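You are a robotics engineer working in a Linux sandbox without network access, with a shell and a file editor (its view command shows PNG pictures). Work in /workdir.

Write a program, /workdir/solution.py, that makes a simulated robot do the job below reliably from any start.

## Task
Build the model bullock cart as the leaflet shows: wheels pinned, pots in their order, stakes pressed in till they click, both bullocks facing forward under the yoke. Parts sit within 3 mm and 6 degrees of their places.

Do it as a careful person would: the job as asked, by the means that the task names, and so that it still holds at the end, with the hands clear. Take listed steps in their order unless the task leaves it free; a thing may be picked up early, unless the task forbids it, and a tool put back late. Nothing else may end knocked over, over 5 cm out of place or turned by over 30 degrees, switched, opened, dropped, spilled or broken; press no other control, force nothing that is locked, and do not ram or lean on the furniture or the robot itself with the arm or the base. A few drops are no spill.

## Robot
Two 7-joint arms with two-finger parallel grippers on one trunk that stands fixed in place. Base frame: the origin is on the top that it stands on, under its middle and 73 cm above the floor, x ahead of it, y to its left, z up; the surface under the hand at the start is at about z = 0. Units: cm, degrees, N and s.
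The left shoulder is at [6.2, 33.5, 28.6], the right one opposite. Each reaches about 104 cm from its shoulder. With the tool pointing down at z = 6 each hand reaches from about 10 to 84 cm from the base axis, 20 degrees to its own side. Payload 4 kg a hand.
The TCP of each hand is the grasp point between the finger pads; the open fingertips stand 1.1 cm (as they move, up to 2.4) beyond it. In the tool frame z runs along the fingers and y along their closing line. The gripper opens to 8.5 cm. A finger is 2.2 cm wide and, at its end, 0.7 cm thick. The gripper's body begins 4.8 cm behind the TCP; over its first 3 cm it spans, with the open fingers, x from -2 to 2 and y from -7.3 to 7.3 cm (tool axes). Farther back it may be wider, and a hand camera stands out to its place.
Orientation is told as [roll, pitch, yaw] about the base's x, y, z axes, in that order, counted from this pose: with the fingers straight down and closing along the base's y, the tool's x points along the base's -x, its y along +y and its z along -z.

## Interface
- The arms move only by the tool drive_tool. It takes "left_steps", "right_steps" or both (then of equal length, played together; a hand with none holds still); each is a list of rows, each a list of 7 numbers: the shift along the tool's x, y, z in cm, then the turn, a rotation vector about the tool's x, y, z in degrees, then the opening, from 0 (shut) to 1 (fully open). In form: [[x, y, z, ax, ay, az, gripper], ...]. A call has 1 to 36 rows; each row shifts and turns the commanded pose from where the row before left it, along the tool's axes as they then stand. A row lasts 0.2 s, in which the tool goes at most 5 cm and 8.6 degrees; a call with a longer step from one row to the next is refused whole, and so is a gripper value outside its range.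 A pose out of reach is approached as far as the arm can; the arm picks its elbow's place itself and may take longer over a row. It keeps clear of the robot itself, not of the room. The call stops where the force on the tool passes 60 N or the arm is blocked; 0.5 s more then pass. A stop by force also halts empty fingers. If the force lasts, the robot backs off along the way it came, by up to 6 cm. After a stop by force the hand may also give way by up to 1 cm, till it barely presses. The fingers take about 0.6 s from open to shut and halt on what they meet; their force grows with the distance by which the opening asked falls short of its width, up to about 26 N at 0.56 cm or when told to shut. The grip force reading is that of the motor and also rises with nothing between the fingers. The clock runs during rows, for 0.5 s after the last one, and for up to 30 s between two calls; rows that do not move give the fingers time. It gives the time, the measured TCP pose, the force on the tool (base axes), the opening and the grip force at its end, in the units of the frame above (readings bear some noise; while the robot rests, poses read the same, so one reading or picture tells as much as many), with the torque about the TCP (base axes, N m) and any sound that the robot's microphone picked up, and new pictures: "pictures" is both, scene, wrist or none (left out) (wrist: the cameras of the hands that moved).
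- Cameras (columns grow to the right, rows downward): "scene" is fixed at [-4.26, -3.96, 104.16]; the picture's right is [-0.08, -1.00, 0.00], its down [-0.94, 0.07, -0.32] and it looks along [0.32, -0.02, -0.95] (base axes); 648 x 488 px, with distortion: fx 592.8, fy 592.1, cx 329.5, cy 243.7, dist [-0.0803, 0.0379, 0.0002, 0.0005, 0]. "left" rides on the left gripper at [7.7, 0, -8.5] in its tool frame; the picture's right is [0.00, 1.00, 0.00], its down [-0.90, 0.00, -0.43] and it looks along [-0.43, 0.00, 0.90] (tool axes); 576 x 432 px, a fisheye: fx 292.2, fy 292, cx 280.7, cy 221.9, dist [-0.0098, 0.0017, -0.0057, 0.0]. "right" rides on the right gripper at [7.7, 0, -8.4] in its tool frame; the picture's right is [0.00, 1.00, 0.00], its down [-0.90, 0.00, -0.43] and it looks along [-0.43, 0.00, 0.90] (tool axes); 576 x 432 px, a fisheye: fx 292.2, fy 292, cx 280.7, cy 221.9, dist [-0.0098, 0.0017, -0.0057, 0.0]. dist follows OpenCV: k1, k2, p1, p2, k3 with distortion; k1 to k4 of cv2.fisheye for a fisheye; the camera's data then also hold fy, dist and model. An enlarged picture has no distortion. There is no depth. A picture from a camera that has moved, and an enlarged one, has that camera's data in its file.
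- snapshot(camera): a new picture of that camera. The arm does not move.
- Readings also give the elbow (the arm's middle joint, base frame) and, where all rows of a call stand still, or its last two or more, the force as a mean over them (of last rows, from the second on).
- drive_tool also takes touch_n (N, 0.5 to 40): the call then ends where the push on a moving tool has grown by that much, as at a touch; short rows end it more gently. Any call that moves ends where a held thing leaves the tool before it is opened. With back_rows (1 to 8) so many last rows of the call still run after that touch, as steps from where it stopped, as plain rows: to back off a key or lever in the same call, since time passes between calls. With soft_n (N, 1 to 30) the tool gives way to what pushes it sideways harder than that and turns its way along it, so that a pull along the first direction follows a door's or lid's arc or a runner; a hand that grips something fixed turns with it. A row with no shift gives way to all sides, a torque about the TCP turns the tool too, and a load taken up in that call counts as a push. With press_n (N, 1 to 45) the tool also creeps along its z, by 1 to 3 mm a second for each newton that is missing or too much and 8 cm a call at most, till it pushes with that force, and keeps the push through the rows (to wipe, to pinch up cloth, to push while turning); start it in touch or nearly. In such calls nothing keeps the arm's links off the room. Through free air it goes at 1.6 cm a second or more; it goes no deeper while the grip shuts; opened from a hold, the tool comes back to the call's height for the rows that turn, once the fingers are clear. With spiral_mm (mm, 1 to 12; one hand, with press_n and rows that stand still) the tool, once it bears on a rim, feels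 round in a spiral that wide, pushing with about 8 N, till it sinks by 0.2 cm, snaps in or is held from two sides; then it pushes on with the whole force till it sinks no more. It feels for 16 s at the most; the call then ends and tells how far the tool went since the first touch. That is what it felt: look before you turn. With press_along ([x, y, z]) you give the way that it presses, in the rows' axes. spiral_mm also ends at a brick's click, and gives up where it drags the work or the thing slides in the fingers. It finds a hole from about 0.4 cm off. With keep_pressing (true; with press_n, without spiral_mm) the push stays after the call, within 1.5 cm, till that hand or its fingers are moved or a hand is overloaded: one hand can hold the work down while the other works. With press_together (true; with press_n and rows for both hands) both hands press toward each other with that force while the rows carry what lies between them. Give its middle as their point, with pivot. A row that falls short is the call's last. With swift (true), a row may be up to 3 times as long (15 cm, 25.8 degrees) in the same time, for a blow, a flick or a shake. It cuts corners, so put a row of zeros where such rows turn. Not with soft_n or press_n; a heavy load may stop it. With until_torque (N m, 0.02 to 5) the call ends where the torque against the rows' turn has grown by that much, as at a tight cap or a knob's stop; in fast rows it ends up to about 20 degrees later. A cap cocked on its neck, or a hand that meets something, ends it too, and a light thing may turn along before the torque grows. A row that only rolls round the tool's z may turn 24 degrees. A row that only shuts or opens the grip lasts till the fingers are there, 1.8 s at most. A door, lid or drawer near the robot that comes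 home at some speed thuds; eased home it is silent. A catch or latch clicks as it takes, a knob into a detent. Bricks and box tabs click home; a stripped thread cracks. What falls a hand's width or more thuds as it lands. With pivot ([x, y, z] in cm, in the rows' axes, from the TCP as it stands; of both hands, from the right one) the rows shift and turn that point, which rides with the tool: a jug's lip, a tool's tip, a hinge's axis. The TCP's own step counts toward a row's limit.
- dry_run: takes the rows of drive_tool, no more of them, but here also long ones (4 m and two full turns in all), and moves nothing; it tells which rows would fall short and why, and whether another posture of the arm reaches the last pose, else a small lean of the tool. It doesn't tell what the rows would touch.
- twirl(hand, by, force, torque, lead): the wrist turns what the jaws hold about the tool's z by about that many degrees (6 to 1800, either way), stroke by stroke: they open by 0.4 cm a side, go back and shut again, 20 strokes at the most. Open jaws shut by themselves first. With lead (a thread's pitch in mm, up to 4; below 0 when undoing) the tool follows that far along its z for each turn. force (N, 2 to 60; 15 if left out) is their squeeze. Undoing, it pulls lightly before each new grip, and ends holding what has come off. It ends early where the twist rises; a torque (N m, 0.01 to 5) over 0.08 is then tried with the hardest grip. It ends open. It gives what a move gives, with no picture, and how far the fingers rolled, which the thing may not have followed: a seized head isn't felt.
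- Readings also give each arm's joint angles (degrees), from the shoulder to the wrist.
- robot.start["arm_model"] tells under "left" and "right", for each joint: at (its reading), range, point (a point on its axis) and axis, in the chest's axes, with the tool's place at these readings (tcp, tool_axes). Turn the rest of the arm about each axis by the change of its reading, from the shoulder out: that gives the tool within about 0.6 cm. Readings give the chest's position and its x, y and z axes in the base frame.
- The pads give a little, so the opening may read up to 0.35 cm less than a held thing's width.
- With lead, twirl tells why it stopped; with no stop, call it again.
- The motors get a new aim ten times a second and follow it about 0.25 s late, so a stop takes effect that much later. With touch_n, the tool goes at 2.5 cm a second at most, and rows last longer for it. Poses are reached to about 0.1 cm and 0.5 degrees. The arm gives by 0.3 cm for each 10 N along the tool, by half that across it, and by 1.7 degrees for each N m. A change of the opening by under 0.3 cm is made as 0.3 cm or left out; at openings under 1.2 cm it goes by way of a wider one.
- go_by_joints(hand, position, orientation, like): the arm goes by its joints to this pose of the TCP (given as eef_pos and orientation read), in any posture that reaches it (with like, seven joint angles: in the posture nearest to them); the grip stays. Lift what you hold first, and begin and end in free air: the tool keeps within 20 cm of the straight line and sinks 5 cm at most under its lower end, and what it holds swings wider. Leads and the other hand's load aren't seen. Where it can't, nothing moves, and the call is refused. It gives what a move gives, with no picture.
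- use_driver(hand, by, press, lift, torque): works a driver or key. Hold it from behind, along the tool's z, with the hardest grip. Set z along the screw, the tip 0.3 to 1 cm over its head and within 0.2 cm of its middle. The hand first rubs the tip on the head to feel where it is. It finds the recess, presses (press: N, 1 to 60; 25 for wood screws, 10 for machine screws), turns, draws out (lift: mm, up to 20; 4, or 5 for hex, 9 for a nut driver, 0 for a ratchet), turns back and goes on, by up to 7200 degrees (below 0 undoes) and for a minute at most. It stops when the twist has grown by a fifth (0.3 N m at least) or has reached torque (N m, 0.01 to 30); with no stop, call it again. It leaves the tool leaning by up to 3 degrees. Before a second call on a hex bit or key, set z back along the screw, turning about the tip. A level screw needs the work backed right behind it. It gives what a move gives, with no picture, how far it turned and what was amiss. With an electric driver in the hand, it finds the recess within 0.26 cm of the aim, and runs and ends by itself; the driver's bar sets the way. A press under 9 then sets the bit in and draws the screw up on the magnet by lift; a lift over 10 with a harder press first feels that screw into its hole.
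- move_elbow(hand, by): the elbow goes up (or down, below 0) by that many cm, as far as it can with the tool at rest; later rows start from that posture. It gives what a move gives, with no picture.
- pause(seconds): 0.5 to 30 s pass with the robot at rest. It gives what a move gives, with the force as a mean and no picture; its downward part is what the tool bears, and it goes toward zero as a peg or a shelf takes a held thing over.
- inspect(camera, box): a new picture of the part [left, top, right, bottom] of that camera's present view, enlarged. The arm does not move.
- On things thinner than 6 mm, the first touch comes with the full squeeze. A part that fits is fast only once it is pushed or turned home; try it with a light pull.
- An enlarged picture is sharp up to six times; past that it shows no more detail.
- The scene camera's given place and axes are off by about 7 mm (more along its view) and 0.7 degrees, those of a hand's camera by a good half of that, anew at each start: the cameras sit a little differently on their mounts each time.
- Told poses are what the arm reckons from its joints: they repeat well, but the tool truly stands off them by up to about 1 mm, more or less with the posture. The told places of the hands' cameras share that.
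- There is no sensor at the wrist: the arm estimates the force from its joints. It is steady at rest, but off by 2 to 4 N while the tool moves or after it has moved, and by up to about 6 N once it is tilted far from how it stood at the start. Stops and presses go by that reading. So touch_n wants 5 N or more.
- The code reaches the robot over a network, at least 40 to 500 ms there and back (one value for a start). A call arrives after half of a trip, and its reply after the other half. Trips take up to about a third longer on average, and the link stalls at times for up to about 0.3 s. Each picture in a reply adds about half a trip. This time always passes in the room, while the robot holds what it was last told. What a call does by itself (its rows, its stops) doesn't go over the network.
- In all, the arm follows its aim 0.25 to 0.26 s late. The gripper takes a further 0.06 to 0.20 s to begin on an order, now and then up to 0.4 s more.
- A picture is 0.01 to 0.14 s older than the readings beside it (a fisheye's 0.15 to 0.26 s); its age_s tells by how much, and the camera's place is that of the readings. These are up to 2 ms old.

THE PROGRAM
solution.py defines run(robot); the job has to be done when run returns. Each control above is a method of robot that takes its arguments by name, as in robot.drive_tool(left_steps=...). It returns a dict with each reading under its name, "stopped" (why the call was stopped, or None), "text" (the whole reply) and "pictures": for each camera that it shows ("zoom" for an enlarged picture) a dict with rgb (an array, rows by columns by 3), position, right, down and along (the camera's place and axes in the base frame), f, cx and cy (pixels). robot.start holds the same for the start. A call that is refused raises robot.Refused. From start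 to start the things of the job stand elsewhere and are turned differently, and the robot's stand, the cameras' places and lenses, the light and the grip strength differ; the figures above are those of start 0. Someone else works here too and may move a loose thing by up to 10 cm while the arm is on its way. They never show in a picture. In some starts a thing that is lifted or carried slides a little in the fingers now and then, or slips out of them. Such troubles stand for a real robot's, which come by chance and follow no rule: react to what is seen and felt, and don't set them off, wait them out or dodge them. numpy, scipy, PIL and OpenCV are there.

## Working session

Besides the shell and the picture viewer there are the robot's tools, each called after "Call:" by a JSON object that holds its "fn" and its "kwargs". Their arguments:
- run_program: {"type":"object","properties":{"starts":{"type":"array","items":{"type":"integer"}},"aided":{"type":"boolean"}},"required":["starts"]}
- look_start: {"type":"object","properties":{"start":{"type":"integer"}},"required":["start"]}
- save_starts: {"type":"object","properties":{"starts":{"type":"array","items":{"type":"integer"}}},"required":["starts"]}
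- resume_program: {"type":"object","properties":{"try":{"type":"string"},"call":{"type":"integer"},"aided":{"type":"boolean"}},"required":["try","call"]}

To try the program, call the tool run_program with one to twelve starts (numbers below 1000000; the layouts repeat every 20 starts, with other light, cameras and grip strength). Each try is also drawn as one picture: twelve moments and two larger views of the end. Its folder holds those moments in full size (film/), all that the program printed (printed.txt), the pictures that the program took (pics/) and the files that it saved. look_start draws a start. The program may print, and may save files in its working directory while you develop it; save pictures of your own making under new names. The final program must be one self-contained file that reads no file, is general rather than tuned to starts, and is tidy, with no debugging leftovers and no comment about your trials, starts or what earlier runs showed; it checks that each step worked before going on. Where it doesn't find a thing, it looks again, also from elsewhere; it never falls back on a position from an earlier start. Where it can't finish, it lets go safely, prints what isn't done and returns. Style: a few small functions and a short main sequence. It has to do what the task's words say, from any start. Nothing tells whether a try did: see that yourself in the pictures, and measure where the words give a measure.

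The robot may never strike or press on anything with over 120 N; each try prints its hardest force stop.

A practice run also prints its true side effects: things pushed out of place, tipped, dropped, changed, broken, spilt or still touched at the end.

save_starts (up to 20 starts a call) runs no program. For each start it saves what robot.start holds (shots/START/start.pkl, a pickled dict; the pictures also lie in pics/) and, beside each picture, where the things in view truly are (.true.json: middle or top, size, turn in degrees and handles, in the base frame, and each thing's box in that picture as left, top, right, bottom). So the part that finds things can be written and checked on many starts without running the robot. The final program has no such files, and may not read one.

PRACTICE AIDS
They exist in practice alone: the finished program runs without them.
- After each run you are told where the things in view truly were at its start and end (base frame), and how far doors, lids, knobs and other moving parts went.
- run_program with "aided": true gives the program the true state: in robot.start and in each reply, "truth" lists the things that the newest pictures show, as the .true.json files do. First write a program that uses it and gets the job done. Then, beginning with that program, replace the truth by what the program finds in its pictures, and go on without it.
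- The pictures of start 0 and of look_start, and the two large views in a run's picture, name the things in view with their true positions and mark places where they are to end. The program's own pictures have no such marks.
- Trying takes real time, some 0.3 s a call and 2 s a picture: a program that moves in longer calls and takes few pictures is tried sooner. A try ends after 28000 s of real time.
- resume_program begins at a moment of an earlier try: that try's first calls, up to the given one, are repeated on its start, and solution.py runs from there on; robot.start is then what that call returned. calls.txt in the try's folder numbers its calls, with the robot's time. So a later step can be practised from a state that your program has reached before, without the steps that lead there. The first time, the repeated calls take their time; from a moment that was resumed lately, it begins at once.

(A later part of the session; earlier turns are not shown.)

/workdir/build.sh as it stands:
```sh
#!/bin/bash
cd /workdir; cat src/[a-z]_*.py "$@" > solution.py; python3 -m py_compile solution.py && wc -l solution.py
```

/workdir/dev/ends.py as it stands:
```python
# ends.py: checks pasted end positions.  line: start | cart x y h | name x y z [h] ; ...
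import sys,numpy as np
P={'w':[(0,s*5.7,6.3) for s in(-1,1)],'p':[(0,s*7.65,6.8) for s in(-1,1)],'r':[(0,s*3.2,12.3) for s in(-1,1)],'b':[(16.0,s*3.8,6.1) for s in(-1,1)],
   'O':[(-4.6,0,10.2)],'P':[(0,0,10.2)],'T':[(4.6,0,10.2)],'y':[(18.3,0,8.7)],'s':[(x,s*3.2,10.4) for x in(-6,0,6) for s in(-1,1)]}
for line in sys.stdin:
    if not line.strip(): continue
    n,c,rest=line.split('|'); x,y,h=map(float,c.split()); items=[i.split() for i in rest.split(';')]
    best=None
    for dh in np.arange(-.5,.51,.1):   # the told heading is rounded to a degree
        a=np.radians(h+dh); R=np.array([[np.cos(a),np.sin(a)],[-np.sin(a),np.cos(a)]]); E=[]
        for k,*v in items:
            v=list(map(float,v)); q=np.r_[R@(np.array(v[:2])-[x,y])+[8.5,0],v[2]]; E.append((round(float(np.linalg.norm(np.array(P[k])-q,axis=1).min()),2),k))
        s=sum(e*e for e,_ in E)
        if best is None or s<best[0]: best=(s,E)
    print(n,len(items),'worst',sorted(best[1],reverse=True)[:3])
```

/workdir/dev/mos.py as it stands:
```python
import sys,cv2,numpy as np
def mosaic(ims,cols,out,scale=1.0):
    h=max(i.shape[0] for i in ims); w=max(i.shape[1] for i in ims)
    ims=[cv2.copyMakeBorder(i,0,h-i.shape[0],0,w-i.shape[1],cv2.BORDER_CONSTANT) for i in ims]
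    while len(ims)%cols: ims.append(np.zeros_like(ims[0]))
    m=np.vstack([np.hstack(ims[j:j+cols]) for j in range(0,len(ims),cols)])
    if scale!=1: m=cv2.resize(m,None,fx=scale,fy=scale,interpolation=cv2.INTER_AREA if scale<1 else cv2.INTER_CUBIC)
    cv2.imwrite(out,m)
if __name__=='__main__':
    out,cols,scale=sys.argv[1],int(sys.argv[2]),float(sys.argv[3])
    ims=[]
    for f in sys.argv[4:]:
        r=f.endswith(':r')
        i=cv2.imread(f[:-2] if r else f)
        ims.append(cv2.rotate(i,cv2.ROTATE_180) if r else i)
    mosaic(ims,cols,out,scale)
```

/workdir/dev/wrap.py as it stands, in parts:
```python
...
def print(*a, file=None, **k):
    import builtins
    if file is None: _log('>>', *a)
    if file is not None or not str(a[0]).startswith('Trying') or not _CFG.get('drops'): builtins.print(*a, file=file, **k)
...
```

Call:
{"fn": "run_program", "kwargs": {"starts": [130,131,132,133,134,135,136,137,138,139]}}

```text
start 130: the program ran to its end; ended at 1091 s after 756 calls; force stops 0; side effects: none; picture: runs/041_start130/film.png
truly, at the start (base frame, cm): cart body middle [37.6, -10.9, 4.8], turned -92.0 degrees; cart wheel middle [28.2, 15.3, 5.1], turned 0.0 degrees; brass linchpin middle [33.0, 20.8, 2.2], turned 0.0 degrees; side rail middle [30.5, -47.5, 1.1], turned 0.0 degrees; toy bullock middle [29.1, -38.6, 5.1], turned 0.0 degrees; cart wheel middle [42.2, 15.3, 5.1], turned 0.0 degrees; brass linchpin middle [37.4, 20.8, 2.2], turned 0.0 degrees; side rail middle [30.5, -43.3, 1.1], turned 0.0 degrees; toy bullock middle [29.1, -33.4, 5.1], turned 0.0 degrees; orange pot middle [46.1, -34.4, 3.1], turned 0.0 degrees; purple pot middle [46.0, -46.8, 3.1], turned 0.0 degrees; teal pot middle [46.0, -40.6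, 3.1], turned 0.0 degrees; red yoke middle [41.2, -38.0, 1.1], turned 0.0 degrees; yellow stake middle [24.2, 27.5, 3.5], turned 0.0 degrees; yellow stake middle [28.6, 27.5, 3.5], turned 0.0 degrees; yellow stake middle [33.0, 27.5, 3.5], turned 0.0 degrees
truly, at the end (base frame, cm): cart body middle [37.6, -10.9, 4.8], turned -92.0 degrees; cart wheel middle [43.6, -2.6, 6.3], turned -92.0 degrees; brass linchpin middle [30.3, -2.1, 6.8], turned 177.0 degrees; side rail middle [34.6, -2.3, 12.3], turned 88.0 degrees; toy bullock middle [41.1, -18.5, 6.1], turned -93.0 degrees; cart wheel middle [32.2, -2.2, 6.3], turned -92.0 degrees; brass linchpin middle [45.5, -2.7, 6.8], turned 12.0 degrees; side rail middle [41.1, -2.4, 12.3], turned 88.0 degrees; toy bullock middle [33.5, -18.2, 6.1], turned -93.0 degrees; orange pot middle [38.0, 2.3, 10.2], turned 42.0 degrees; purple pot middle [37.9, -2.4, 10.2], turned 71.0 degrees; teal pot middle [37.7, -7.1, 10.2], turned 57.0 degrees; red yoke middle [37.3, -20.7, 8.7], turned 88.0 degrees; yellow stake middle [40.9, -8.5, 10.4], turned 13.0 degrees; yellow stake middle [41.1, -2.5, 10.4], turned -18.0 degrees; yellow stake middle [41.3, 3.5, 10.4], turned 28.0 degrees
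Trying again: the purple pot is not where it was.

start 131: the program ran to its end; ended at 179 s after 81 calls; force stops 0; side effects: none; picture: runs/041_start131/film.png
truly, at the start (base frame, cm): cart body middle [38.2, 4.6, 4.8], turned -84.0 degrees; cart wheel middle [28.6, 30.9, 5.1], turned 2.0 degrees; brass linchpin middle [33.1, 36.6, 2.2], turned 2.0 degrees; side rail middle [30.9, -33.4, 1.1], turned -1.0 degrees; toy bullock middle [29.5, -24.6, 5.1], turned -1.0 degrees; cart wheel middle [42.6, 31.4, 5.1], turned 2.0 degrees; brass linchpin middle [37.5, 36.8, 2.2], turned 2.0 degrees; side rail middle [30.9, -29.2, 1.1], turned -1.0 degrees; toy bullock middle [29.6, -19.4, 5.1], turned -1.0 degrees; orange pot middle [46.5, -20.4, 3.1], turned -1.0 degrees; purple pot middle [46.4, -32.8, 3.1], turned -1.0 degrees; teal pot middle [46.5, -26.6, 3.1], turned -1.0 degrees; red yoke middle [41.6, -24.0, 1.1], turned -1.0 degrees; yellow stake middle [24.1, 42.9, 3.5], turned 2.0 degrees; yellow stake middle [28.5, 43.1, 3.5], turned 2.0 degrees; yellow stake middle [32.9, 43.3, 3.5], turned 2.0 degrees
truly, at the end (base frame, cm): cart body middle [38.2, 4.6, 4.8], turned -84.0 degrees; cart wheel middle [28.6, 30.9, 5.1], turned 2.0 degrees; brass linchpin middle [33.1, 36.6, 2.2], turned 2.0 degrees; side rail middle [30.9, -33.4, 1.1], turned -1.0 degrees; toy bullock middle [29.5, -24.6, 5.1], turned -1.0 degrees; cart wheel middle [42.6, 31.4, 5.1], turned 2.0 degrees; brass linchpin middle [37.5, 36.8, 2.2], turned 2.0 degrees; side rail middle [30.9, -29.2, 1.1], turned -1.0 degrees; toy bullock middle [29.6, -19.4, 5.1], turned -1.0 degrees; orange pot middle [46.5, -20.4, 3.1], turned -1.0 degrees; purple pot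 middle [46.4, -32.8, 3.1], turned -1.0 degrees; teal pot middle [46.5, -26.6, 3.1], turned -1.0 degrees; red yoke middle [41.6, -24.0, 1.1], turned -1.0 degrees; yellow stake middle [24.1, 42.9, 3.5], turned 2.0 degrees; yellow stake middle [28.5, 43.1, 3.5], turned 2.0 degrees; yellow stake middle [32.9, 43.3, 3.5], turned 2.0 degrees
Not finished: the order of the pots cannot be read from the leaflet. Not built in: all parts.

start 132: the program ran to its end; ended at 1059 s after 798 calls; force stops 0; side effects: none; picture: runs/041_start132/film.png
truly, at the start (base frame, cm): cart body middle [32.6, -5.0, 4.8], turned -95.0 degrees; cart wheel middle [24.0, 18.5, 5.1], turned 0.0 degrees; brass linchpin middle [28.8, 24.0, 2.2], turned 0.0 degrees; side rail middle [26.8, -42.2, 1.1], turned 0.0 degrees; toy bullock middle [25.4, -33.4, 5.1], turned 0.0 degrees; cart wheel middle [38.0, 18.5, 5.1], turned 0.0 degrees; brass linchpin middle [33.2, 24.0, 2.2], turned 0.0 degrees; side rail middle [26.8, -38.0, 1.1], turned 0.0 degrees; toy bullock middle [25.4, -28.2, 5.1], turned 0.0 degrees; orange pot middle [42.3, -29.0, 3.1], turned 0.0 degrees; purple pot middle [42.3, -41.4, 3.1], turned 0.0 degrees; teal pot middle [42.3, -35.2, 3.1], turned 0.0 degrees; red yoke middle [37.4, -32.7, 1.1], turned 0.0 degrees; yellow stake middle [20.0, 30.7, 3.5], turned 0.0 degrees; yellow stake middle [24.4, 30.7, 3.5], turned 0.0 degrees; yellow stake middle [28.8, 30.7, 3.5], turned 0.0 degrees
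truly, at the end (base frame, cm): cart body middle [32.6, -5.0, 4.8], turned -95.0 degrees; cart wheel middle [39.0, 3.0, 6.3], turned -95.0 degrees; brass linchpin middle [25.7, 4.2, 6.8], turned 175.0 degrees; side rail middle [30.1, 3.8, 12.3], turned 85.0 degrees; toy bullock middle [35.7, -12.8, 6.1], turned -95.0 degrees; cart wheel middle [27.6, 4.0, 6.3], turned -95.0 degrees; brass linchpin middle [41.0, 2.8, 6.8], turned 9.0 degrees; side rail middle [36.4, 3.2, 12.3], turned 85.0 degrees; toy bullock middle [28.1, -12.1, 6.1], turned -95.0 degrees; orange pot middle [33.8, 8.1, 10.2], turned 46.0 degrees; purple pot middle [33.3, 3.5, 10.2], turned 70.0 degrees; teal pot middle [32.9, -1.0, 10.2], turned 44.0 degrees; red yoke middle [31.7, -14.7, 8.7], turned -95.0 degrees; yellow stake middle [36.0, -2.8, 10.4], turned -18.0 degrees; yellow stake middle [36.5, 3.2, 10.4], turned -5.0 degrees; yellow stake middle [37.0, 9.2, 10.4], turned -35.0 degrees
Trying again: the wheel slipped from the left hand's grip.
Trying again: the fingers did not get around the teal pot.

start 133: the program ran to its end; ended at 1134 s after 837 calls; force stops 0; side effects: none; picture: runs/041_start133/film.png
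truly, at the start (base frame, cm): cart body middle [30.0, -14.1, 4.8], turned -93.0 degrees; cart wheel middle [23.0, 9.5, 5.1], turned 2.0 degrees; brass linchpin middle [27.6, 15.1, 2.2], turned 2.0 degrees; side rail middle [26.8, -51.0, 1.1], turned 1.0 degrees; toy bullock middle [25.2, -42.2, 5.1], turned 1.0 degrees; cart wheel middle [37.0, 10.0, 5.1], turned 2.0 degrees; brass linchpin middle [32.0, 15.3, 2.2], turned 2.0 degrees; side rail middle [26.7, -46.8, 1.1], turned 1.0 degrees; toy bullock middle [25.1, -37.0, 5.1], turned 1.0 degrees; orange pot middle [42.1, -37.6, 3.1], turned 1.0 degrees; purple pot middle [42.3, -50.0, 3.1], turned 1.0 degrees; teal pot middle [42.2, -43.8, 3.1], turned 1.0 degrees; red yoke middle [37.3, -41.4, 1.1], turned 1.0 degrees; yellow stake middle [18.5, 21.5, 3.5], turned 2.0 degrees; yellow stake middle [22.9, 21.7, 3.5], turned 2.0 degrees; yellow stake middle [27.3, 21.8, 3.5], turned 2.0 degrees
truly, at the end (base frame, cm): cart body middle [29.9, -14.1, 4.8], turned -93.0 degrees; cart wheel middle [36.2, -5.9, 6.3], turned -93.0 degrees; brass linchpin middle [22.8, -5.2, 6.8], turned -152.0 degrees; side rail middle [27.2, -5.5, 12.3], turned 87.0 degrees; toy bullock middle [25.7, -21.5, 6.1], turned -93.0 degrees; cart wheel middle [24.7, -5.3, 6.3], turned -93.0 degrees; brass linchpin middle [38.0, -6.0, 6.8], turned 28.0 degrees; side rail middle [33.6, -5.7, 12.3], turned 87.0 degrees; toy bullock middle [33.2, -21.9, 6.1], turned -94.0 degrees; orange pot middle [30.7, -1.1, 10.2], turned 66.0 degrees; purple pot middle [30.3, -5.7, 10.2], turned 76.0 degrees; teal pot middle [30.1, -10.2, 10.2], turned 58.0 degrees; red yoke middle [29.4, -23.8, 8.7], turned 86.0 degrees; yellow stake middle [33.3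, -11.8, 10.4], turned 42.0 degrees; yellow stake middle [33.6, -5.8, 10.4], turned 12.0 degrees; yellow stake middle [33.9, 0.2, 10.4], turned -16.0 degrees
Trying again: the bullock does not go in.

start 134: the program ran to its end; ended at 954 s after 777 calls; force stops 0; side effects: none; picture: runs/041_start134/film.png
truly, at the start (base frame, cm): cart body middle [37.8, -9.2, 4.8], turned -92.0 degrees; cart wheel middle [28.6, 14.6, 5.1], turned 0.0 degrees; brass linchpin middle [33.5, 20.1, 2.2], turned 0.0 degrees; side rail middle [31.1, -46.7, 1.1], turned 4.0 degrees; toy bullock middle [29.1, -38.0, 5.1], turned 4.0 degrees; cart wheel middle [42.6, 14.6, 5.1], turned 0.0 degrees; brass linchpin middle [37.9, 20.1, 2.2], turned 0.0 degrees; side rail middle [30.8, -42.5, 1.1], turned 4.0 degrees; toy bullock middle [28.7, -32.8, 5.1], turned 4.0 degrees; orange pot middle [45.7, -32.4, 3.1], turned 4.0 degrees; purple pot middle [46.5, -44.8, 3.1], turned 4.0 degrees; teal pot middle [46.1, -38.6, 3.1], turned 4.0 degrees; red yoke middle [41.0, -36.5, 1.1], turned 4.0 degrees; yellow stake middle [24.7, 26.8, 3.5], turned 0.0 degrees; yellow stake middle [29.1, 26.8, 3.5], turned 0.0 degrees; yellow stake middle [33.5, 26.8, 3.5], turned 0.0 degrees
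truly, at the end (base frame, cm): cart body middle [38.0, -9.2, 4.8], turned -92.0 degrees; cart wheel middle [44.0, -0.9, 6.3], turned -92.0 degrees; brass linchpin middle [45.9, -1.0, 6.8], turned 27.0 degrees; side rail middle [35.1, -0.6, 12.3], turned 88.0 degrees; toy bullock middle [33.9, -16.5, 6.1], turned -93.0 degrees; cart wheel middle [32.6, -0.5, 6.3], turned -92.0 degrees; brass linchpin middle [30.6, -0.4, 6.8], turned -15.0 degrees; side rail middle [41.4, -0.9, 12.3], turned 87.0 degrees; toy bullock middle [41.5, -16.9, 6.1], turned -93.0 degrees; orange pot middle [38.5, 3.8, 10.2], turned 46.0 degrees; purple pot middle [38.3, -0.8, 10.2], turned 61.0 degrees; teal pot middle [38.1, -5.4, 10.2], turned 47.0 degrees; red yoke middle [37.6, -18.9, 8.7], turned 88.0 degrees; yellow stake middle [41.3, -6.8, 10.4], turned -3.0 degrees; yellow stake middle [41.5, -0.9, 10.4], turned -17.0 degrees; yellow stake middle [41.7, 5.1, 10.4], turned 28.0 degrees

start 135: the program ran to its end; ended at 1060 s after 693 calls; force stops 0; side effects: none; picture: runs/041_start135/film.png
truly, at the start (base frame, cm): cart body middle [39.8, 0.0, 4.8], turned -80.0 degrees; cart wheel middle [27.0, 26.2, 5.1], turned -3.0 degrees; brass linchpin middle [32.1, 31.4, 2.2], turned -3.0 degrees; side rail middle [31.8, -37.2, 1.1], turned 0.0 degrees; toy bullock middle [30.4, -28.4, 5.1], turned 0.0 degrees; cart wheel middle [41.0, 25.5, 5.1], turned -3.0 degrees; brass linchpin middle [36.5, 31.2, 2.2], turned -3.0 degrees; side rail middle [31.8, -33.0, 1.1], turned 0.0 degrees; toy bullock middle [30.4, -23.2, 5.1], turned 0.0 degrees; orange pot middle [47.3, -24.0, 3.1], turned 0.0 degrees; purple pot middle [47.3, -36.4, 3.1], turned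 0.0 degrees; teal pot middle [47.3, -30.2, 3.1], turned 0.0 degrees; red yoke middle [42.4, -27.7, 1.1], turned 0.0 degrees; yellow stake middle [23.6, 38.5, 3.5], turned -3.0 degrees; yellow stake middle [28.0, 38.3, 3.5], turned -3.0 degrees; yellow stake middle [32.4, 38.1, 3.5], turned -3.0 degrees
truly, at the end (base frame, cm): cart body middle [39.9, 0.0, 4.8], turned -80.0 degrees; cart wheel middle [44.1, 9.4, 6.3], turned -80.0 degrees; brass linchpin middle [45.9, 9.7, 6.8], turned -7.0 degrees; side rail middle [35.2, 7.7, 12.3], turned 101.0 degrees; toy bullock middle [37.5, -8.1, 6.1], turned -79.0 degrees; cart wheel middle [32.7, 7.3, 6.3], turned -80.0 degrees; brass linchpin middle [30.9, 6.9, 6.8], turned -53.0 degrees; side rail middle [41.5, 8.8, 12.3], turned 100.0 degrees; toy bullock middle [44.9, -6.7, 6.1], turned -80.0 degrees; orange pot middle [37.5, 12.9, 10.2], turned 55.0 degrees; purple pot middle [38.2, 8.4, 10.2], turned 55.0 degrees; teal pot middle [39.3, 3.8, 10.2], turned 55.0 degrees; red yoke middle [41.6, -9.7, 8.7], turned -79.0 degrees; yellow stake middle [42.6, 3.0, 10.4], turned -7.0 degrees; yellow stake middle [41.5, 8.9, 10.4], turned -36.0 degrees; yellow stake middle [40.4, 14.8, 10.4], turned -7.0 degrees

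start 136: the program ran to its end; ended at 816 s after 672 calls; force stops 0; side effects: none; picture: runs/041_start136/film.png
truly, at the start (base frame, cm): cart body middle [38.3, -14.5, 4.8], turned -85.0 degrees; cart wheel middle [29.8, 9.8, 5.1], turned 0.0 degrees; brass linchpin middle [34.6, 15.3, 2.2], turned 0.0 degrees; side rail middle [31.2, -51.2, 1.1], turned -2.0 degrees; toy bullock middle [30.1, -42.3, 5.1], turned -2.0 degrees; cart wheel middle [43.8, 9.8, 5.1], turned 0.0 degrees; brass linchpin middle [39.0, 15.3, 2.2], turned 0.0 degrees; side rail middle [31.3, -47.0, 1.1], turned -2.0 degrees; toy bullock middle [30.3, -37.1, 5.1], turned -2.0 degrees; orange pot middle [47.2, -38.6, 3.1], turned -2.0 degrees; purple pot middle [46.7, -51.0, 3.1], turned -2.0 degrees; teal pot middle [46.9, -44.8, 3.1], turned -2.0 degrees; red yoke middle [42.2, -42.1, 1.1], turned -2.0 degrees; yellow stake middle [25.8, 22.0, 3.5], turned 0.0 degrees; yellow stake middle [30.2, 22.0, 3.5], turned 0.0 degrees; yellow stake middle [34.6, 22.0, 3.5], turned 0.0 degrees
truly, at the end (base frame, cm): cart body middle [38.3, -14.6, 4.8], turned -85.0 degrees; cart wheel middle [43.3, -5.6, 6.3], turned -85.0 degrees; brass linchpin middle [29.9, -6.8, 6.8], turned -160.0 degrees; side rail middle [34.2, -6.4, 12.3], turned 95.0 degrees; toy bullock middle [42.8, -21.7, 6.1], turned -86.0 degrees; cart wheel middle [31.8, -6.6, 6.3], turned -85.0 degrees; brass linchpin middle [45.0, -5.4, 6.8], turned 35.0 degrees; side rail middle [40.7, -5.8, 12.3], turned 96.0 degrees; toy bullock middle [35.2, -22.5, 6.1], turned -85.0 degrees; orange pot middle [37.0, -1.5, 10.2], turned 40.0 degrees; purple pot middle [37.5, -6.1, 10.2], turned 66.0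 degrees; teal pot middle [37.9, -10.6, 10.2], turned 48.0 degrees; red yoke middle [39.1, -24.4, 8.7], turned 95.0 degrees; yellow stake middle [41.2, -11.8, 10.4], turned 4.0 degrees; yellow stake middle [40.7, -5.8, 10.4], turned 36.0 degrees; yellow stake middle [40.1, 0.2, 10.4], turned 36.0 degrees

start 137: the program ran to its end; ended at 942 s after 683 calls; force stops 0; side effects: none; picture: runs/041_start137/film.png
truly, at the start (base frame, cm): cart body middle [31.9, -5.5, 4.8], turned -92.0 degrees; cart wheel middle [23.7, 18.0, 5.1], turned 1.0 degrees; brass linchpin middle [28.4, 23.6, 2.2], turned 1.0 degrees; side rail middle [26.7, -42.6, 1.1], turned 2.0 degrees; toy bullock middle [24.9, -33.9, 5.1], turned 2.0 degrees; cart wheel middle [37.7, 18.3, 5.1], turned 1.0 degrees; brass linchpin middle [32.8, 23.7, 2.2], turned 1.0 degrees; side rail middle [26.5, -38.4, 1.1], turned 2.0 degrees; toy bullock middle [24.8, -28.7, 5.1], turned 2.0 degrees; orange pot middle [41.8, -29.0, 3.1], turned 2.0 degrees; purple pot middle [42.1, -41.4, 3.1], turned 2.0 degrees; teal pot middle [41.9, -35.2, 3.1], turned 2.0 degrees; red yoke middle [37.0, -32.8, 1.1], turned 2.0 degrees; yellow stake middle [19.5, 30.1, 3.5], turned 1.0 degrees; yellow stake middle [23.9, 30.2, 3.5], turned 1.0 degrees; yellow stake middle [28.3, 30.3, 3.5], turned 1.0 degrees
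truly, at the end (base frame, cm): cart body middle [31.9, -5.5, 4.8], turned -92.0 degrees; cart wheel middle [37.9, 2.8, 6.3], turned -92.0 degrees; brass linchpin middle [39.9, 2.7, 6.8], turned 14.0 degrees; side rail middle [29.0, 3.2, 12.3], turned 88.0 degrees; toy bullock middle [35.3, -13.1, 6.1], turned -93.0 degrees; cart wheel middle [26.5, 3.3, 6.3], turned -92.0 degrees; brass linchpin middle [24.5, 3.3, 6.8], turned -61.0 degrees; side rail middle [35.3, 2.8, 12.3], turned 88.0 degrees; toy bullock middle [27.8, -12.8, 6.1], turned -92.0 degrees; orange pot middle [32.4, 7.6, 10.2], turned 60.0 degrees; purple pot middle [32.1, 3.1, 10.2], turned 74.0 degrees; teal pot middle [32.0, -1.5, 10.2], turned 60.0 degrees; red yoke middle [31.5, -15.2, 8.7], turned 88.0 degrees; yellow stake middle [35.1, -3.1, 10.4], turned -16.0 degrees; yellow stake middle [35.4, 2.9, 10.4], turned -2.0 degrees; yellow stake middle [35.6, 8.9, 10.4], turned -16.0 degrees

start 138: the program ran to its end; ended at 1065 s after 786 calls; force stops 0; side effects: none; picture: runs/041_start138/film.png
truly, at the start (base frame, cm): cart body middle [24.9, -15.9, 4.8], turned -87.0 degrees; cart wheel middle [19.7, 9.2, 5.1], turned 1.0 degrees; brass linchpin middle [24.4, 14.7, 2.2], turned 1.0 degrees; side rail middle [21.8, -52.2, 1.1], turned 0.0 degrees; toy bullock middle [20.4, -43.4, 5.1], turned 0.0 degrees; cart wheel middle [33.7, 9.3, 5.1], turned 1.0 degrees; brass linchpin middle [28.8, 14.8, 2.2], turned 1.0 degrees; side rail middle [21.8, -48.0, 1.1], turned 0.0 degrees; toy bullock middle [20.4, -38.2, 5.1], turned 0.0 degrees; orange pot middle [37.3, -39.0, 3.1], turned 0.0 degrees; purple pot middle [37.3, -51.4, 3.1], turned 0.0 degrees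; teal pot middle [37.3, -45.2, 3.1], turned 0.0 degrees; red yoke middle [32.4, -42.7, 1.1], turned 0.0 degrees; yellow stake middle [15.5, 21.4, 3.5], turned 1.0 degrees; yellow stake middle [19.9, 21.4, 3.5], turned 1.0 degrees; yellow stake middle [24.3, 21.4, 3.5], turned 1.0 degrees
truly, at the end (base frame, cm): cart body middle [24.9, -15.9, 4.8], turned -87.0 degrees; cart wheel middle [30.1, -7.1, 6.3], turned -87.0 degrees; brass linchpin middle [32.0, -7.0, 6.8], turned 34.0 degrees; side rail middle [21.2, -7.7, 12.3], turned 93.0 degrees; toy bullock middle [21.5, -23.7, 6.1], turned -87.0 degrees; cart wheel middle [18.7, -7.7, 6.3], turned -87.0 degrees; brass linchpin middle [16.8, -7.8, 6.8], turned -132.0 degrees; side rail middle [27.6, -7.3, 12.3], turned 93.0 degrees; toy bullock middle [29.1, -23.2, 6.1], turned -87.0 degrees; orange pot middle [24.2, -2.8, 10.2], turned 78.0 degrees; purple pot middle [24.5, -7.5, 10.2], turned 78.0 degrees; teal pot middle [24.6, -11.9, 10.2], turned 69.0 degrees; red yoke middle [25.4, -25.6, 8.7], turned 93.0 degrees; yellow stake middle [27.9, -13.2, 10.4], turned 18.0 degrees; yellow stake middle [27.6, -7.2, 10.4], turned 48.0 degrees; yellow stake middle [27.3, -1.2, 10.4], turned 44.0 degrees
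Trying again: the teal pot is not where it was.

start 139: the program ran to its end; ended at 848 s after 672 calls; force stops 0; side effects: none; picture: runs/041_start139/film.png
truly, at the start (base frame, cm): cart body middle [31.1, -4.7, 4.8], turned -92.0 degrees; cart wheel middle [24.8, 19.8, 5.1], turned 0.0 degrees; brass linchpin middle [29.6, 25.3, 2.2], turned 0.0 degrees; side rail middle [26.5, -41.6, 1.1], turned 2.0 degrees; toy bullock middle [24.8, -32.9, 5.1], turned 2.0 degrees; cart wheel middle [38.8, 19.8, 5.1], turned 0.0 degrees; brass linchpin middle [34.0, 25.3, 2.2], turned 0.0 degrees; side rail middle [26.4, -37.4, 1.1], turned 2.0 degrees; toy bullock middle [24.6, -27.7, 5.1], turned 2.0 degrees; orange pot middle [41.6, -27.9, 3.1], turned 2.0 degrees; purple pot middle [42.0, -40.3, 3.1], turned 2.0 degrees; teal pot middle [41.8, -34.1, 3.1], turned 2.0 degrees; red yoke middle [36.8, -31.8, 1.1], turned 2.0 degrees; yellow stake middle [20.8, 32.0, 3.5], turned 0.0 degrees; yellow stake middle [25.2, 32.0, 3.5], turned 0.0 degrees; yellow stake middle [29.6, 32.0, 3.5], turned 0.0 degrees
truly, at the end (base frame, cm): cart body middle [31.1, -4.7, 4.8], turned -93.0 degrees; cart wheel middle [37.3, 3.5, 6.3], turned -92.0 degrees; brass linchpin middle [39.1, 3.5, 6.8], turned -3.0 degrees; side rail middle [28.3, 3.9, 12.3], turned 87.0 degrees; toy bullock middle [34.6, -12.4, 6.1], turned -93.0 degrees; cart wheel middle [25.8, 4.0, 6.3], turned -92.0 degrees; brass linchpin middle [23.9, 4.1, 6.8], turned -63.0 degrees; side rail middle [34.7, 3.6, 12.3], turned 87.0 degrees; toy bullock middle [27.0, -12.0, 6.1], turned -93.0 degrees; orange pot middle [31.8, 8.4, 10.2], turned 45.0 degrees; purple pot middle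 [31.6, 3.8, 10.2], turned 74.0 degrees; teal pot middle [31.4, -0.8, 10.2], turned 60.0 degrees; red yoke middle [30.8, -14.4, 8.7], turned -92.0 degrees; yellow stake middle [34.5, -2.4, 10.4], turned -32.0 degrees; yellow stake middle [34.7, 3.6, 10.4], turned -18.0 degrees; yellow stake middle [28.1, -2.1, 10.4], turned -137.0 degrees
```

```bash
cd /workdir; python3 dev/ends.py <<'EOF'
130|37.6 -10.9 -92|w 43.6 -2.6 6.3;p 30.3 -2.1 6.8;r 34.6 -2.3 12.3;b 41.1 -18.5 6.1;w 32.2 -2.2 6.3;p 45.5 -2.7 6.8;r 41.1 -2.4 12.3;b 33.5 -18.2 6.1;O 38.0 2.3 10.2;P 37.9 -2.4 10.2;T 37.7 -7.1 10.2;y 37.3 -20.7 8.7;s 40.9 -8.5 10.4;s 41.1 -2.5 10.4;s 41.3 3.5 10.4
132|32.6 -5.0 -95|w 39.0 3.0 6.3;p 25.7 4.2 6.8;r 30.1 3.8 12.3;b 35.7 -12.8 6.1;w 27.6 4.0 6.3;p 41.0 2.8 6.8;r 36.4 3.2 12.3;b 28.1 -12.1 6.1;O 33.8 8.1 10.2;P 33.3 3.5 10.2;T 32.9 -1.0 10.2;y 31.7 -14.7 8.7;s 36.0 -2.8 10.4;s 36.5 3.2 10.4;s 37.0 9.2 10.4
133|29.9 -14.1 -93|w 36.2 -5.9 6.3;p 22.8 -5.2 6.8;r 27.2 -5.5 12.3;b 25.7 -21.5 6.1;w 24.7 -5.3 6.3;p 38.0 -6.0 6.8;r 33.6 -5.7 12.3;b 33.2 -21.9 6.1;O 30.7 -1.1 10.2;P 30.3 -5.7 10.2;T 30.1 -10.2 10.2;y 29.4 -23.8 8.7;s 33.3 -11.8 10.4;s 33.6 -5.8 10.4;s 33.9 0.2 10.4
134|38.0 -9.2 -92|w 44.0 -0.9 6.3;p 45.9 -1.0 6.8;r 35.1 -0.6 12.3;b 33.9 -16.5 6.1;w 32.6 -0.5 6.3;p 30.6 -0.4 6.8;r 41.4 -0.9 12.3;b 41.5 -16.9 6.1;O 38.5 3.8 10.2;P 38.3 -0.8 10.2;T 38.1 -5.4 10.2;y 37.6 -18.9 8.7;s 41.3 -6.8 10.4;s 41.5 -0.9 10.4;s 41.7 5.1 10.4
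135|39.9 0.0 -80|w 44.1 9.4 6.3;p 45.9 9.7 6.8;r 35.2 7.7 12.3;b 37.5 -8.1 6.1;w 32.7 7.3 6.3;p 30.9 6.9 6.8;r 41.5 8.8 12.3;b 44.9 -6.7 6.1;O 37.5 12.9 10.2;P 38.2 8.4 10.2;T 39.3 3.8 10.2;y 41.6 -9.7 8.7;s 42.6 3.0 10.4;s 41.5 8.9 10.4;s 40.4 14.8 10.4
136|38.3 -14.6 -85|w 43.3 -5.6 6.3;p 29.9 -6.8 6.8;r 34.2 -6.4 12.3;b 42.8 -21.7 6.1;w 31.8 -6.6 6.3;p 45.0 -5.4 6.8;r 40.7 -5.8 12.3;b 35.2 -22.5 6.1;O 37.0 -1.5 10.2;P 37.5 -6.1 10.2;T 37.9 -10.6 10.2;y 39.1 -24.4 8.7;s 41.2 -11.8 10.4;s 40.7 -5.8 10.4;s 40.1 0.2 10.4
137|31.9 -5.5 -92|w 37.9 2.8 6.3;p 39.9 2.7 6.8;r 29.0 3.2 12.3;b 35.3 -13.1 6.1;w 26.5 3.3 6.3;p 24.5 3.3 6.8;r 35.3 2.8 12.3;b 27.8 -12.8 6.1;O 32.4 7.6 10.2;P 32.1 3.1 10.2;T 32.0 -1.5 10.2;y 31.5 -15.2 8.7;s 35.1 -3.1 10.4;s 35.4 2.9 10.4;s 35.6 8.9 10.4
138|24.9 -15.9 -87|w 30.1 -7.1 6.3;p 32.0 -7.0 6.8;r 21.2 -7.7 12.3;b 21.5 -23.7 6.1;w 18.7 -7.7 6.3;p 16.8 -7.8 6.8;r 27.6 -7.3 12.3;b 29.1 -23.2 6.1;O 24.2 -2.8 10.2;P 24.5 -7.5 10.2;T 24.6 -11.9 10.2;y 25.4 -25.6 8.7;s 27.9 -13.2 10.4;s 27.6 -7.2 10.4;s 27.3 -1.2 10.4
139|31.1 -4.7 -93|w 37.3 3.5 6.3;p 39.1 3.5 6.8;r 28.3 3.9 12.3;b 34.6 -12.4 6.1;w 25.8 4.0 6.3;p 23.9 4.1 6.8;r 34.7 3.6 12.3;b 27.0 -12.0 6.1;O 31.8 8.4 10.2;P 31.6 3.8 10.2;T 31.4 -0.8 10.2;y 30.8 -14.4 8.7;s 34.5 -2.4 10.4;s 34.7 3.6 10.4;s 28.1 -2.1 10.4
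EOF
python3 - <<'EOF'
import glob,cv2,numpy as np
d='/workdir/runs/041_start131/pics/'
key=lambda f:int(f.split('/')[-1].split('_')[0])
w=sorted(glob.glob(d+'*_left.png')+glob.glob(d+'*_right.png'),key=key)
print([f.split('/')[-1] for f in w]); print(open(w[-1][:-3]+'json').read()[:700])
ims=[cv2.rotate(cv2.imread(f),cv2.ROTATE_180) for f in w[-4:]]
cv2.imwrite('/workdir/v/pic.png',np.vstack([np.hstack(ims[:2]),np.hstack(ims[2:])]))
EOF
```

```text
130 15 worst [(0.11, 'r'), (0.11, 'O'), (0.1, 'T')]
132 15 worst [(0.12, 'T'), (0.11, 'r'), (0.09, 'y')]
133 15 worst [(0.13, 'w'), (0.13, 'b'), (0.12, 'P')]
134 15 worst [(0.13, 'r'), (0.11, 'T'), (0.1, 'y')]
135 15 worst [(0.17, 'P'), (0.14, 'r'), (0.13, 'w')]
136 15 worst [(0.13, 'y'), (0.13, 'w'), (0.12, 'r')]
137 15 worst [(0.15, 'P'), (0.13, 'r'), (0.13, 'b')]
138 15 worst [(0.13, 'T'), (0.11, 'r'), (0.11, 'P')]
139 15 worst [(0.18, 'y'), (0.12, 'T'), (0.11, 'w')]
['000_left.png', '000_right.png', '003_left.png', '008_right.png', '013_left.png', '018_left.png', '023_left.png', '032_right.png', '037_right.png', '043_right.png', '050_right.png', '055_right.png', '059_right.png', '067_left.png', '071_left.png', '076_left.png', '082_left.png', '086_left.png', '091_left.png', '097_left.png']
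{"position": [60.91, 24.72, 28.99], "right": [0.9398, 0.3418, 0.005], "down": [0.3057, -0.8473, 0.4344], "along": [0.1527, -0.4068, -0.9007], "f": 292.2, "cx": 280.7, "cy": 221.9, "fy": 292.0, "dist": [-0.0098, 0.0017, -0.0057, 0.0], "model": "fisheye", "age_s": 0.222}
```

View /workdir/v/pic.png

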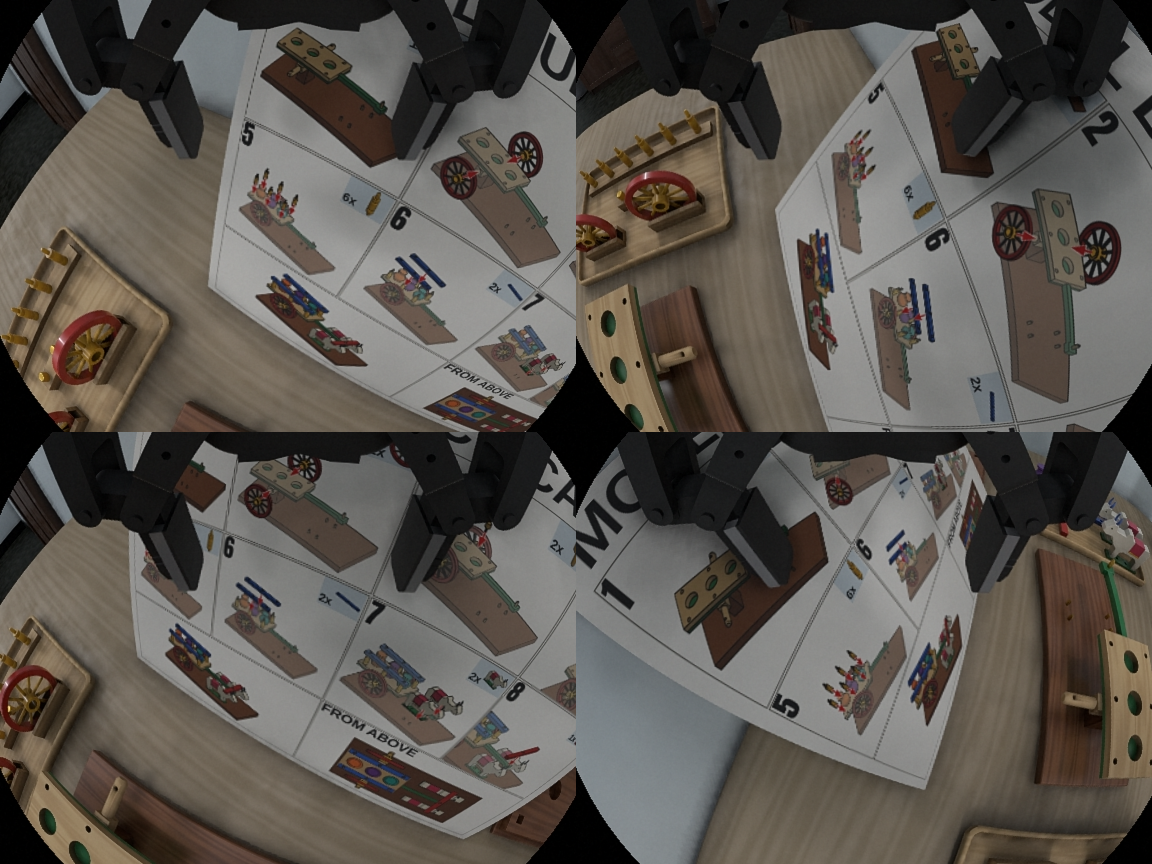

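```bash
cd /workdir; ls; ls src dev; wc -l src/*; cat dev/lib.py; cat dev/mk.py
```

```text
__pycache__
build.sh
dev
pics
runs
shots
solution.py
src
start0
v
dev:
ba.py
base.py
brief.py
cal1.py
calib.py
cartmark.py
col1.py
dims.py
ed.py
ends.py
events.py
explore1.py
find1.py
first.py
first2.py
fit_cart.py
fit_fing.py
fit_parts.py
inhand.py
judge.py
lean2.py
leans.py
lib.py
marks.py
mc.py
mc2.py
mc3.py
meas.py
mk.py
mos.py
mounts.pkl
own.py
pic.py
pins.py
pins2.py
plan1.py
plan2.py
plan3.py
push.py
rd.py
refit_data.py
refit_mc.py
refit_mc2.py
refit_mc3.py
replay.py
sf.py
show.py
show.sh
still.py
stock.py
story.py
survey.py
survey2.py
t1.py
t2.py
t3.py
t4.py
t5.py
track.py
wrap.py
zb.py
zb2.py

src:
a_head.py
b_shape.py
c_parts.py
d_kinds.py
e_view.py
f_find.py
g_arm.py
h_plan.py
i_site.py
j_work.py
   76 src/a_head.py
  156 src/b_shape.py
  119 src/c_parts.py
  119 src/d_kinds.py
  153 src/e_view.py
  148 src/f_find.py
  164 src/g_arm.py
  221 src/h_plan.py
  224 src/i_site.py
  400 src/j_work.py
 1780 total
import sys,glob,pickle,time,json
sys.path.insert(0,'/workdir'); sys.path.insert(0,'/workdir/dev')
src=''.join(open(f).read() for f in sorted(glob.glob('/workdir/src/[a-z]_*.py')))
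exec(compile(src,'src','exec'))
from mos import mosaic
np.set_printoptions(precision=2,suppress=True,linewidth=170)
def bgr(v): return cv2.cvtColor(np.clip(v.rgb,0,255).astype(np.uint8),cv2.COLOR_RGB2BGR)
def rot(i): return cv2.rotate(i,cv2.ROTATE_180)
def survey_log(n):
    f=sorted(glob.glob(f'/workdir/runs/00[789]_start{n}/log.pkl'))[-1]
    return pickle.load(open(f,'rb'))
def view_of(e,mount=MOUNT): return View(e['pic'],e['tool'],mount,e['width'])
def draw(v,shape,pose,im=None,k=2,col=(0,255,0),hiders=()):
    if im is None: im=cv2.resize(bgr(v),None,fx=k,fy=k,interpolation=cv2.INTER_CUBIC)
    o=Outline(v,shape,pose,hiders)
    for p in o.pixels: cv2.circle(im,tuple(np.round(((p+0.5)*k-0.5)*8).astype(int)),6,col,-1,cv2.LINE_AA,3)
    return im
SH=dict(cart=cart_shape(),wheel=wheel_shape(),pin=pin_shape(),stake=stake_shape(),rail=bar_shape(14.4,(-6,0,6),'blue'),yoke=bar_shape(11.6,(0,),'red'),bullock=bullock_shape(),**{c+' pot':pot_shape(c) for c in('orange','purple','teal')})
def truth_parts(truth):
    out=[];seen=set()
    for t in truth:
        key=(t['name'],tuple(np.round(t['centre'],0)))
        if key in seen: continue
        seen.add(key)
        n=t['name']; P=shift(*t['centre'])@turn(Z,t['yaw'])
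        if n=='cart body': out.append(('cart',shift(*t['centre'][:2],0.04)@turn(Z,t['yaw'])@shift(-8.5)))
        elif n=='cart wheel': out.append(('wheel',P@turn(X,90)))
        elif n=='brass linchpin': out.append(('pin',P@shift(z=0.2)))
        elif n=='side rail': out.append(('rail',P@shift(z=-0.5)))
        elif n=='red yoke': out.append(('yoke',P@turn(Z,90)@shift(z=-0.5)))
        elif n=='toy bullock': out.append(('bullock',P@shift(-1.9,0,-4.5)))
        elif n.endswith('pot'): out.append((n,P@shift(z=-2.5)))
        elif n=='yellow stake': out.append(('stake',P@shift(z=-2.0)))
    st=sorted([p for k,p in out if k=='stake'],key=lambda p:p[0,3])
    if len(st)==3:
        d=unit(st[2][:3,3]-st[0][:3,3])*4.4
        out+=[('stake',shift(*(d*k))@st[2]) for k in(1,2,3)]
    return out
def mounts():
    return pickle.load(open('/workdir/dev/mounts.pkl','rb'))

KIND={'cart':CART,'wheel':WHEEL,'pin':PIN,'stake':STAKE,'rail':RAIL,'yoke':YOKE,'bullock':BULLOCK,**{c+' pot':POTS[c] for c in POTS}}
def views_of(n,tags,nominal=False):
    L=survey_log(n); M=mounts(); out=[]
    for t in tags:
        s=L[t]['side']; o=L['overL' if s=='left' else 'overR']
        tint=np.median(np.float32(o['pic']['rgb'][30:230,130:450]).reshape(-1,3),0)
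        out.append(View(L[t]['pic'],L[t]['tool'],MOUNT if nominal else M[n,s],L[t]['width'],tint))
    return out
def err(kind,P,T):
    e=[step_between(T@s,P) for s in kind.twins]
    e=min(e,key=lambda e:np.linalg.norm(e[3:])+10*np.linalg.norm(e[:3]))
    if len(kind.twins)>=24: e[3:]-=T[:3,2]*(e[3:]@T[:3,2])
    return e
def old_view(r,tag):
    L=pickle.load(open(f'/workdir/runs/{r}_start0/log.pkl','rb')); e=[e for e in L if e['tag']==tag][0]; s=e['hand']
    rd=e['read']; tool=frame(rd[s+'_eef_pos'],Rotation.from_euler('xyz',rd[s+'_orientation'],degrees=True).as_matrix())@FINGERS_DOWN
    o=survey_log(0)['overL' if s=='left' else 'overR']
    return View(e['pic'],tool,mounts()[0,s],rd[s+'_width'],np.median(np.float32(o['pic']['rgb'][30:230,130:450]).reshape(-1,3),0))
def replies(run):
    f=open(sorted(glob.glob(f'/workdir/runs/{run}*/replies.pkl'))[-1],'rb'); out=[('start',{},pickle.load(f))]
    while True:
        try: n,a,r=pickle.load(f)
        except (EOFError,pickle.UnpicklingError): return out
        out.append((n,a,{**{k:v for k,v in out[-1][2].items() if k.startswith(('left_','right_'))},**r}))
def tool_of(r,s): return frame(r[s+'_eef_pos'],Rotation.from_euler('xyz',r[s+'_orientation'],degrees=True).as_matrix())@FINGERS_DOWN
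def fits(run):
    f=open(sorted(glob.glob(f'/workdir/runs/{run}*/fits.pkl'))[-1],'rb'); out=[]
    while True:
        try: out.append(pickle.load(f))
        except (EOFError,pickle.UnpicklingError): return out
BYNAME={k.name:k for k in [CART,LEAFLET,*KIT]}
def fit_views(R,F):
    return [View(list(R[i][2]['pictures'].values())[0],tool,inverse(tool)@pose,w,tint) for i,tool,pose,w,tint in F['views']]
def fit_blocks(F): return [Block(c) for c in F['blocks']]
def fit_thing(F,key='before'): return Thing(BYNAME[F['kind']],F[key],Shape(blocks=[Block(c) for c in F['extra']]))
class Rb: pass
def load_state(run,tag):
    f=open(sorted(glob.glob(f'/workdir/runs/{run}*/states.pkl'))[-1],'rb')
    while True:
        s=pickle.load(f)
        if s['tag']==tag or s['call']==tag: return s
def site_at(run,tag):
    s=load_state(run,tag); rb=Rb(); rb.start=pickle.load(open(sorted(glob.glob(f'/workdir/runs/{run}*/replies.pkl'))[-1],'rb')); rb.start['arm_model']=s['arm_model']; site=Site(rb)
    site.cart=Thing(CART,s['cart']); site.leaflet=Thing(LEAFLET,s['leaflet']); site.fixed=[Block(c) for c in s['fixed']]
    site.loose=[Thing(BYNAME[n],p,BYNAME[n].rack if r else Shape(),*st) for n,p,r,*st in s['loose']]
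    for h in site.hands: h.border=site.middle[1]
    seats=seats_for(('orange','purple','teal')); site.record([seats[i] for i in s['built']])
    return site,seats
# usage: mk.py [key=value ...] [from=run:tag[:index]]   builds a dev solution.py
import sys,pickle,base64,glob,subprocess
cfg={}
def states(run):
    f=open(sorted(glob.glob(f'/workdir/runs/{run}*/states.pkl'))[-1],'rb'); out=[]
    while True:
        try: out.append(pickle.load(f))
        except EOFError: return out
for a in sys.argv[1:]:
    k,v=a.split('=',1)
    if k=='from':
        run,call=v.split(':'); s=[s for s in states(run) if str(s['call'])==call or s['tag']==call.replace('_',' ')][0]
        cfg['state']=s; cfg['offset']=s['call']; print('resume',run,s['tag'],'call',s['call'])
    else: cfg[k]=eval(v)
open('/tmp/cfg.py','w').write('\n\nimport pickle as _p, base64 as _b\n_CFG = _p.loads(_b.b64decode(%r))\n'%base64.b64encode(pickle.dumps(cfg)))
subprocess.run(['/workdir/build.sh','/tmp/cfg.py','/workdir/dev/wrap.py'])
```

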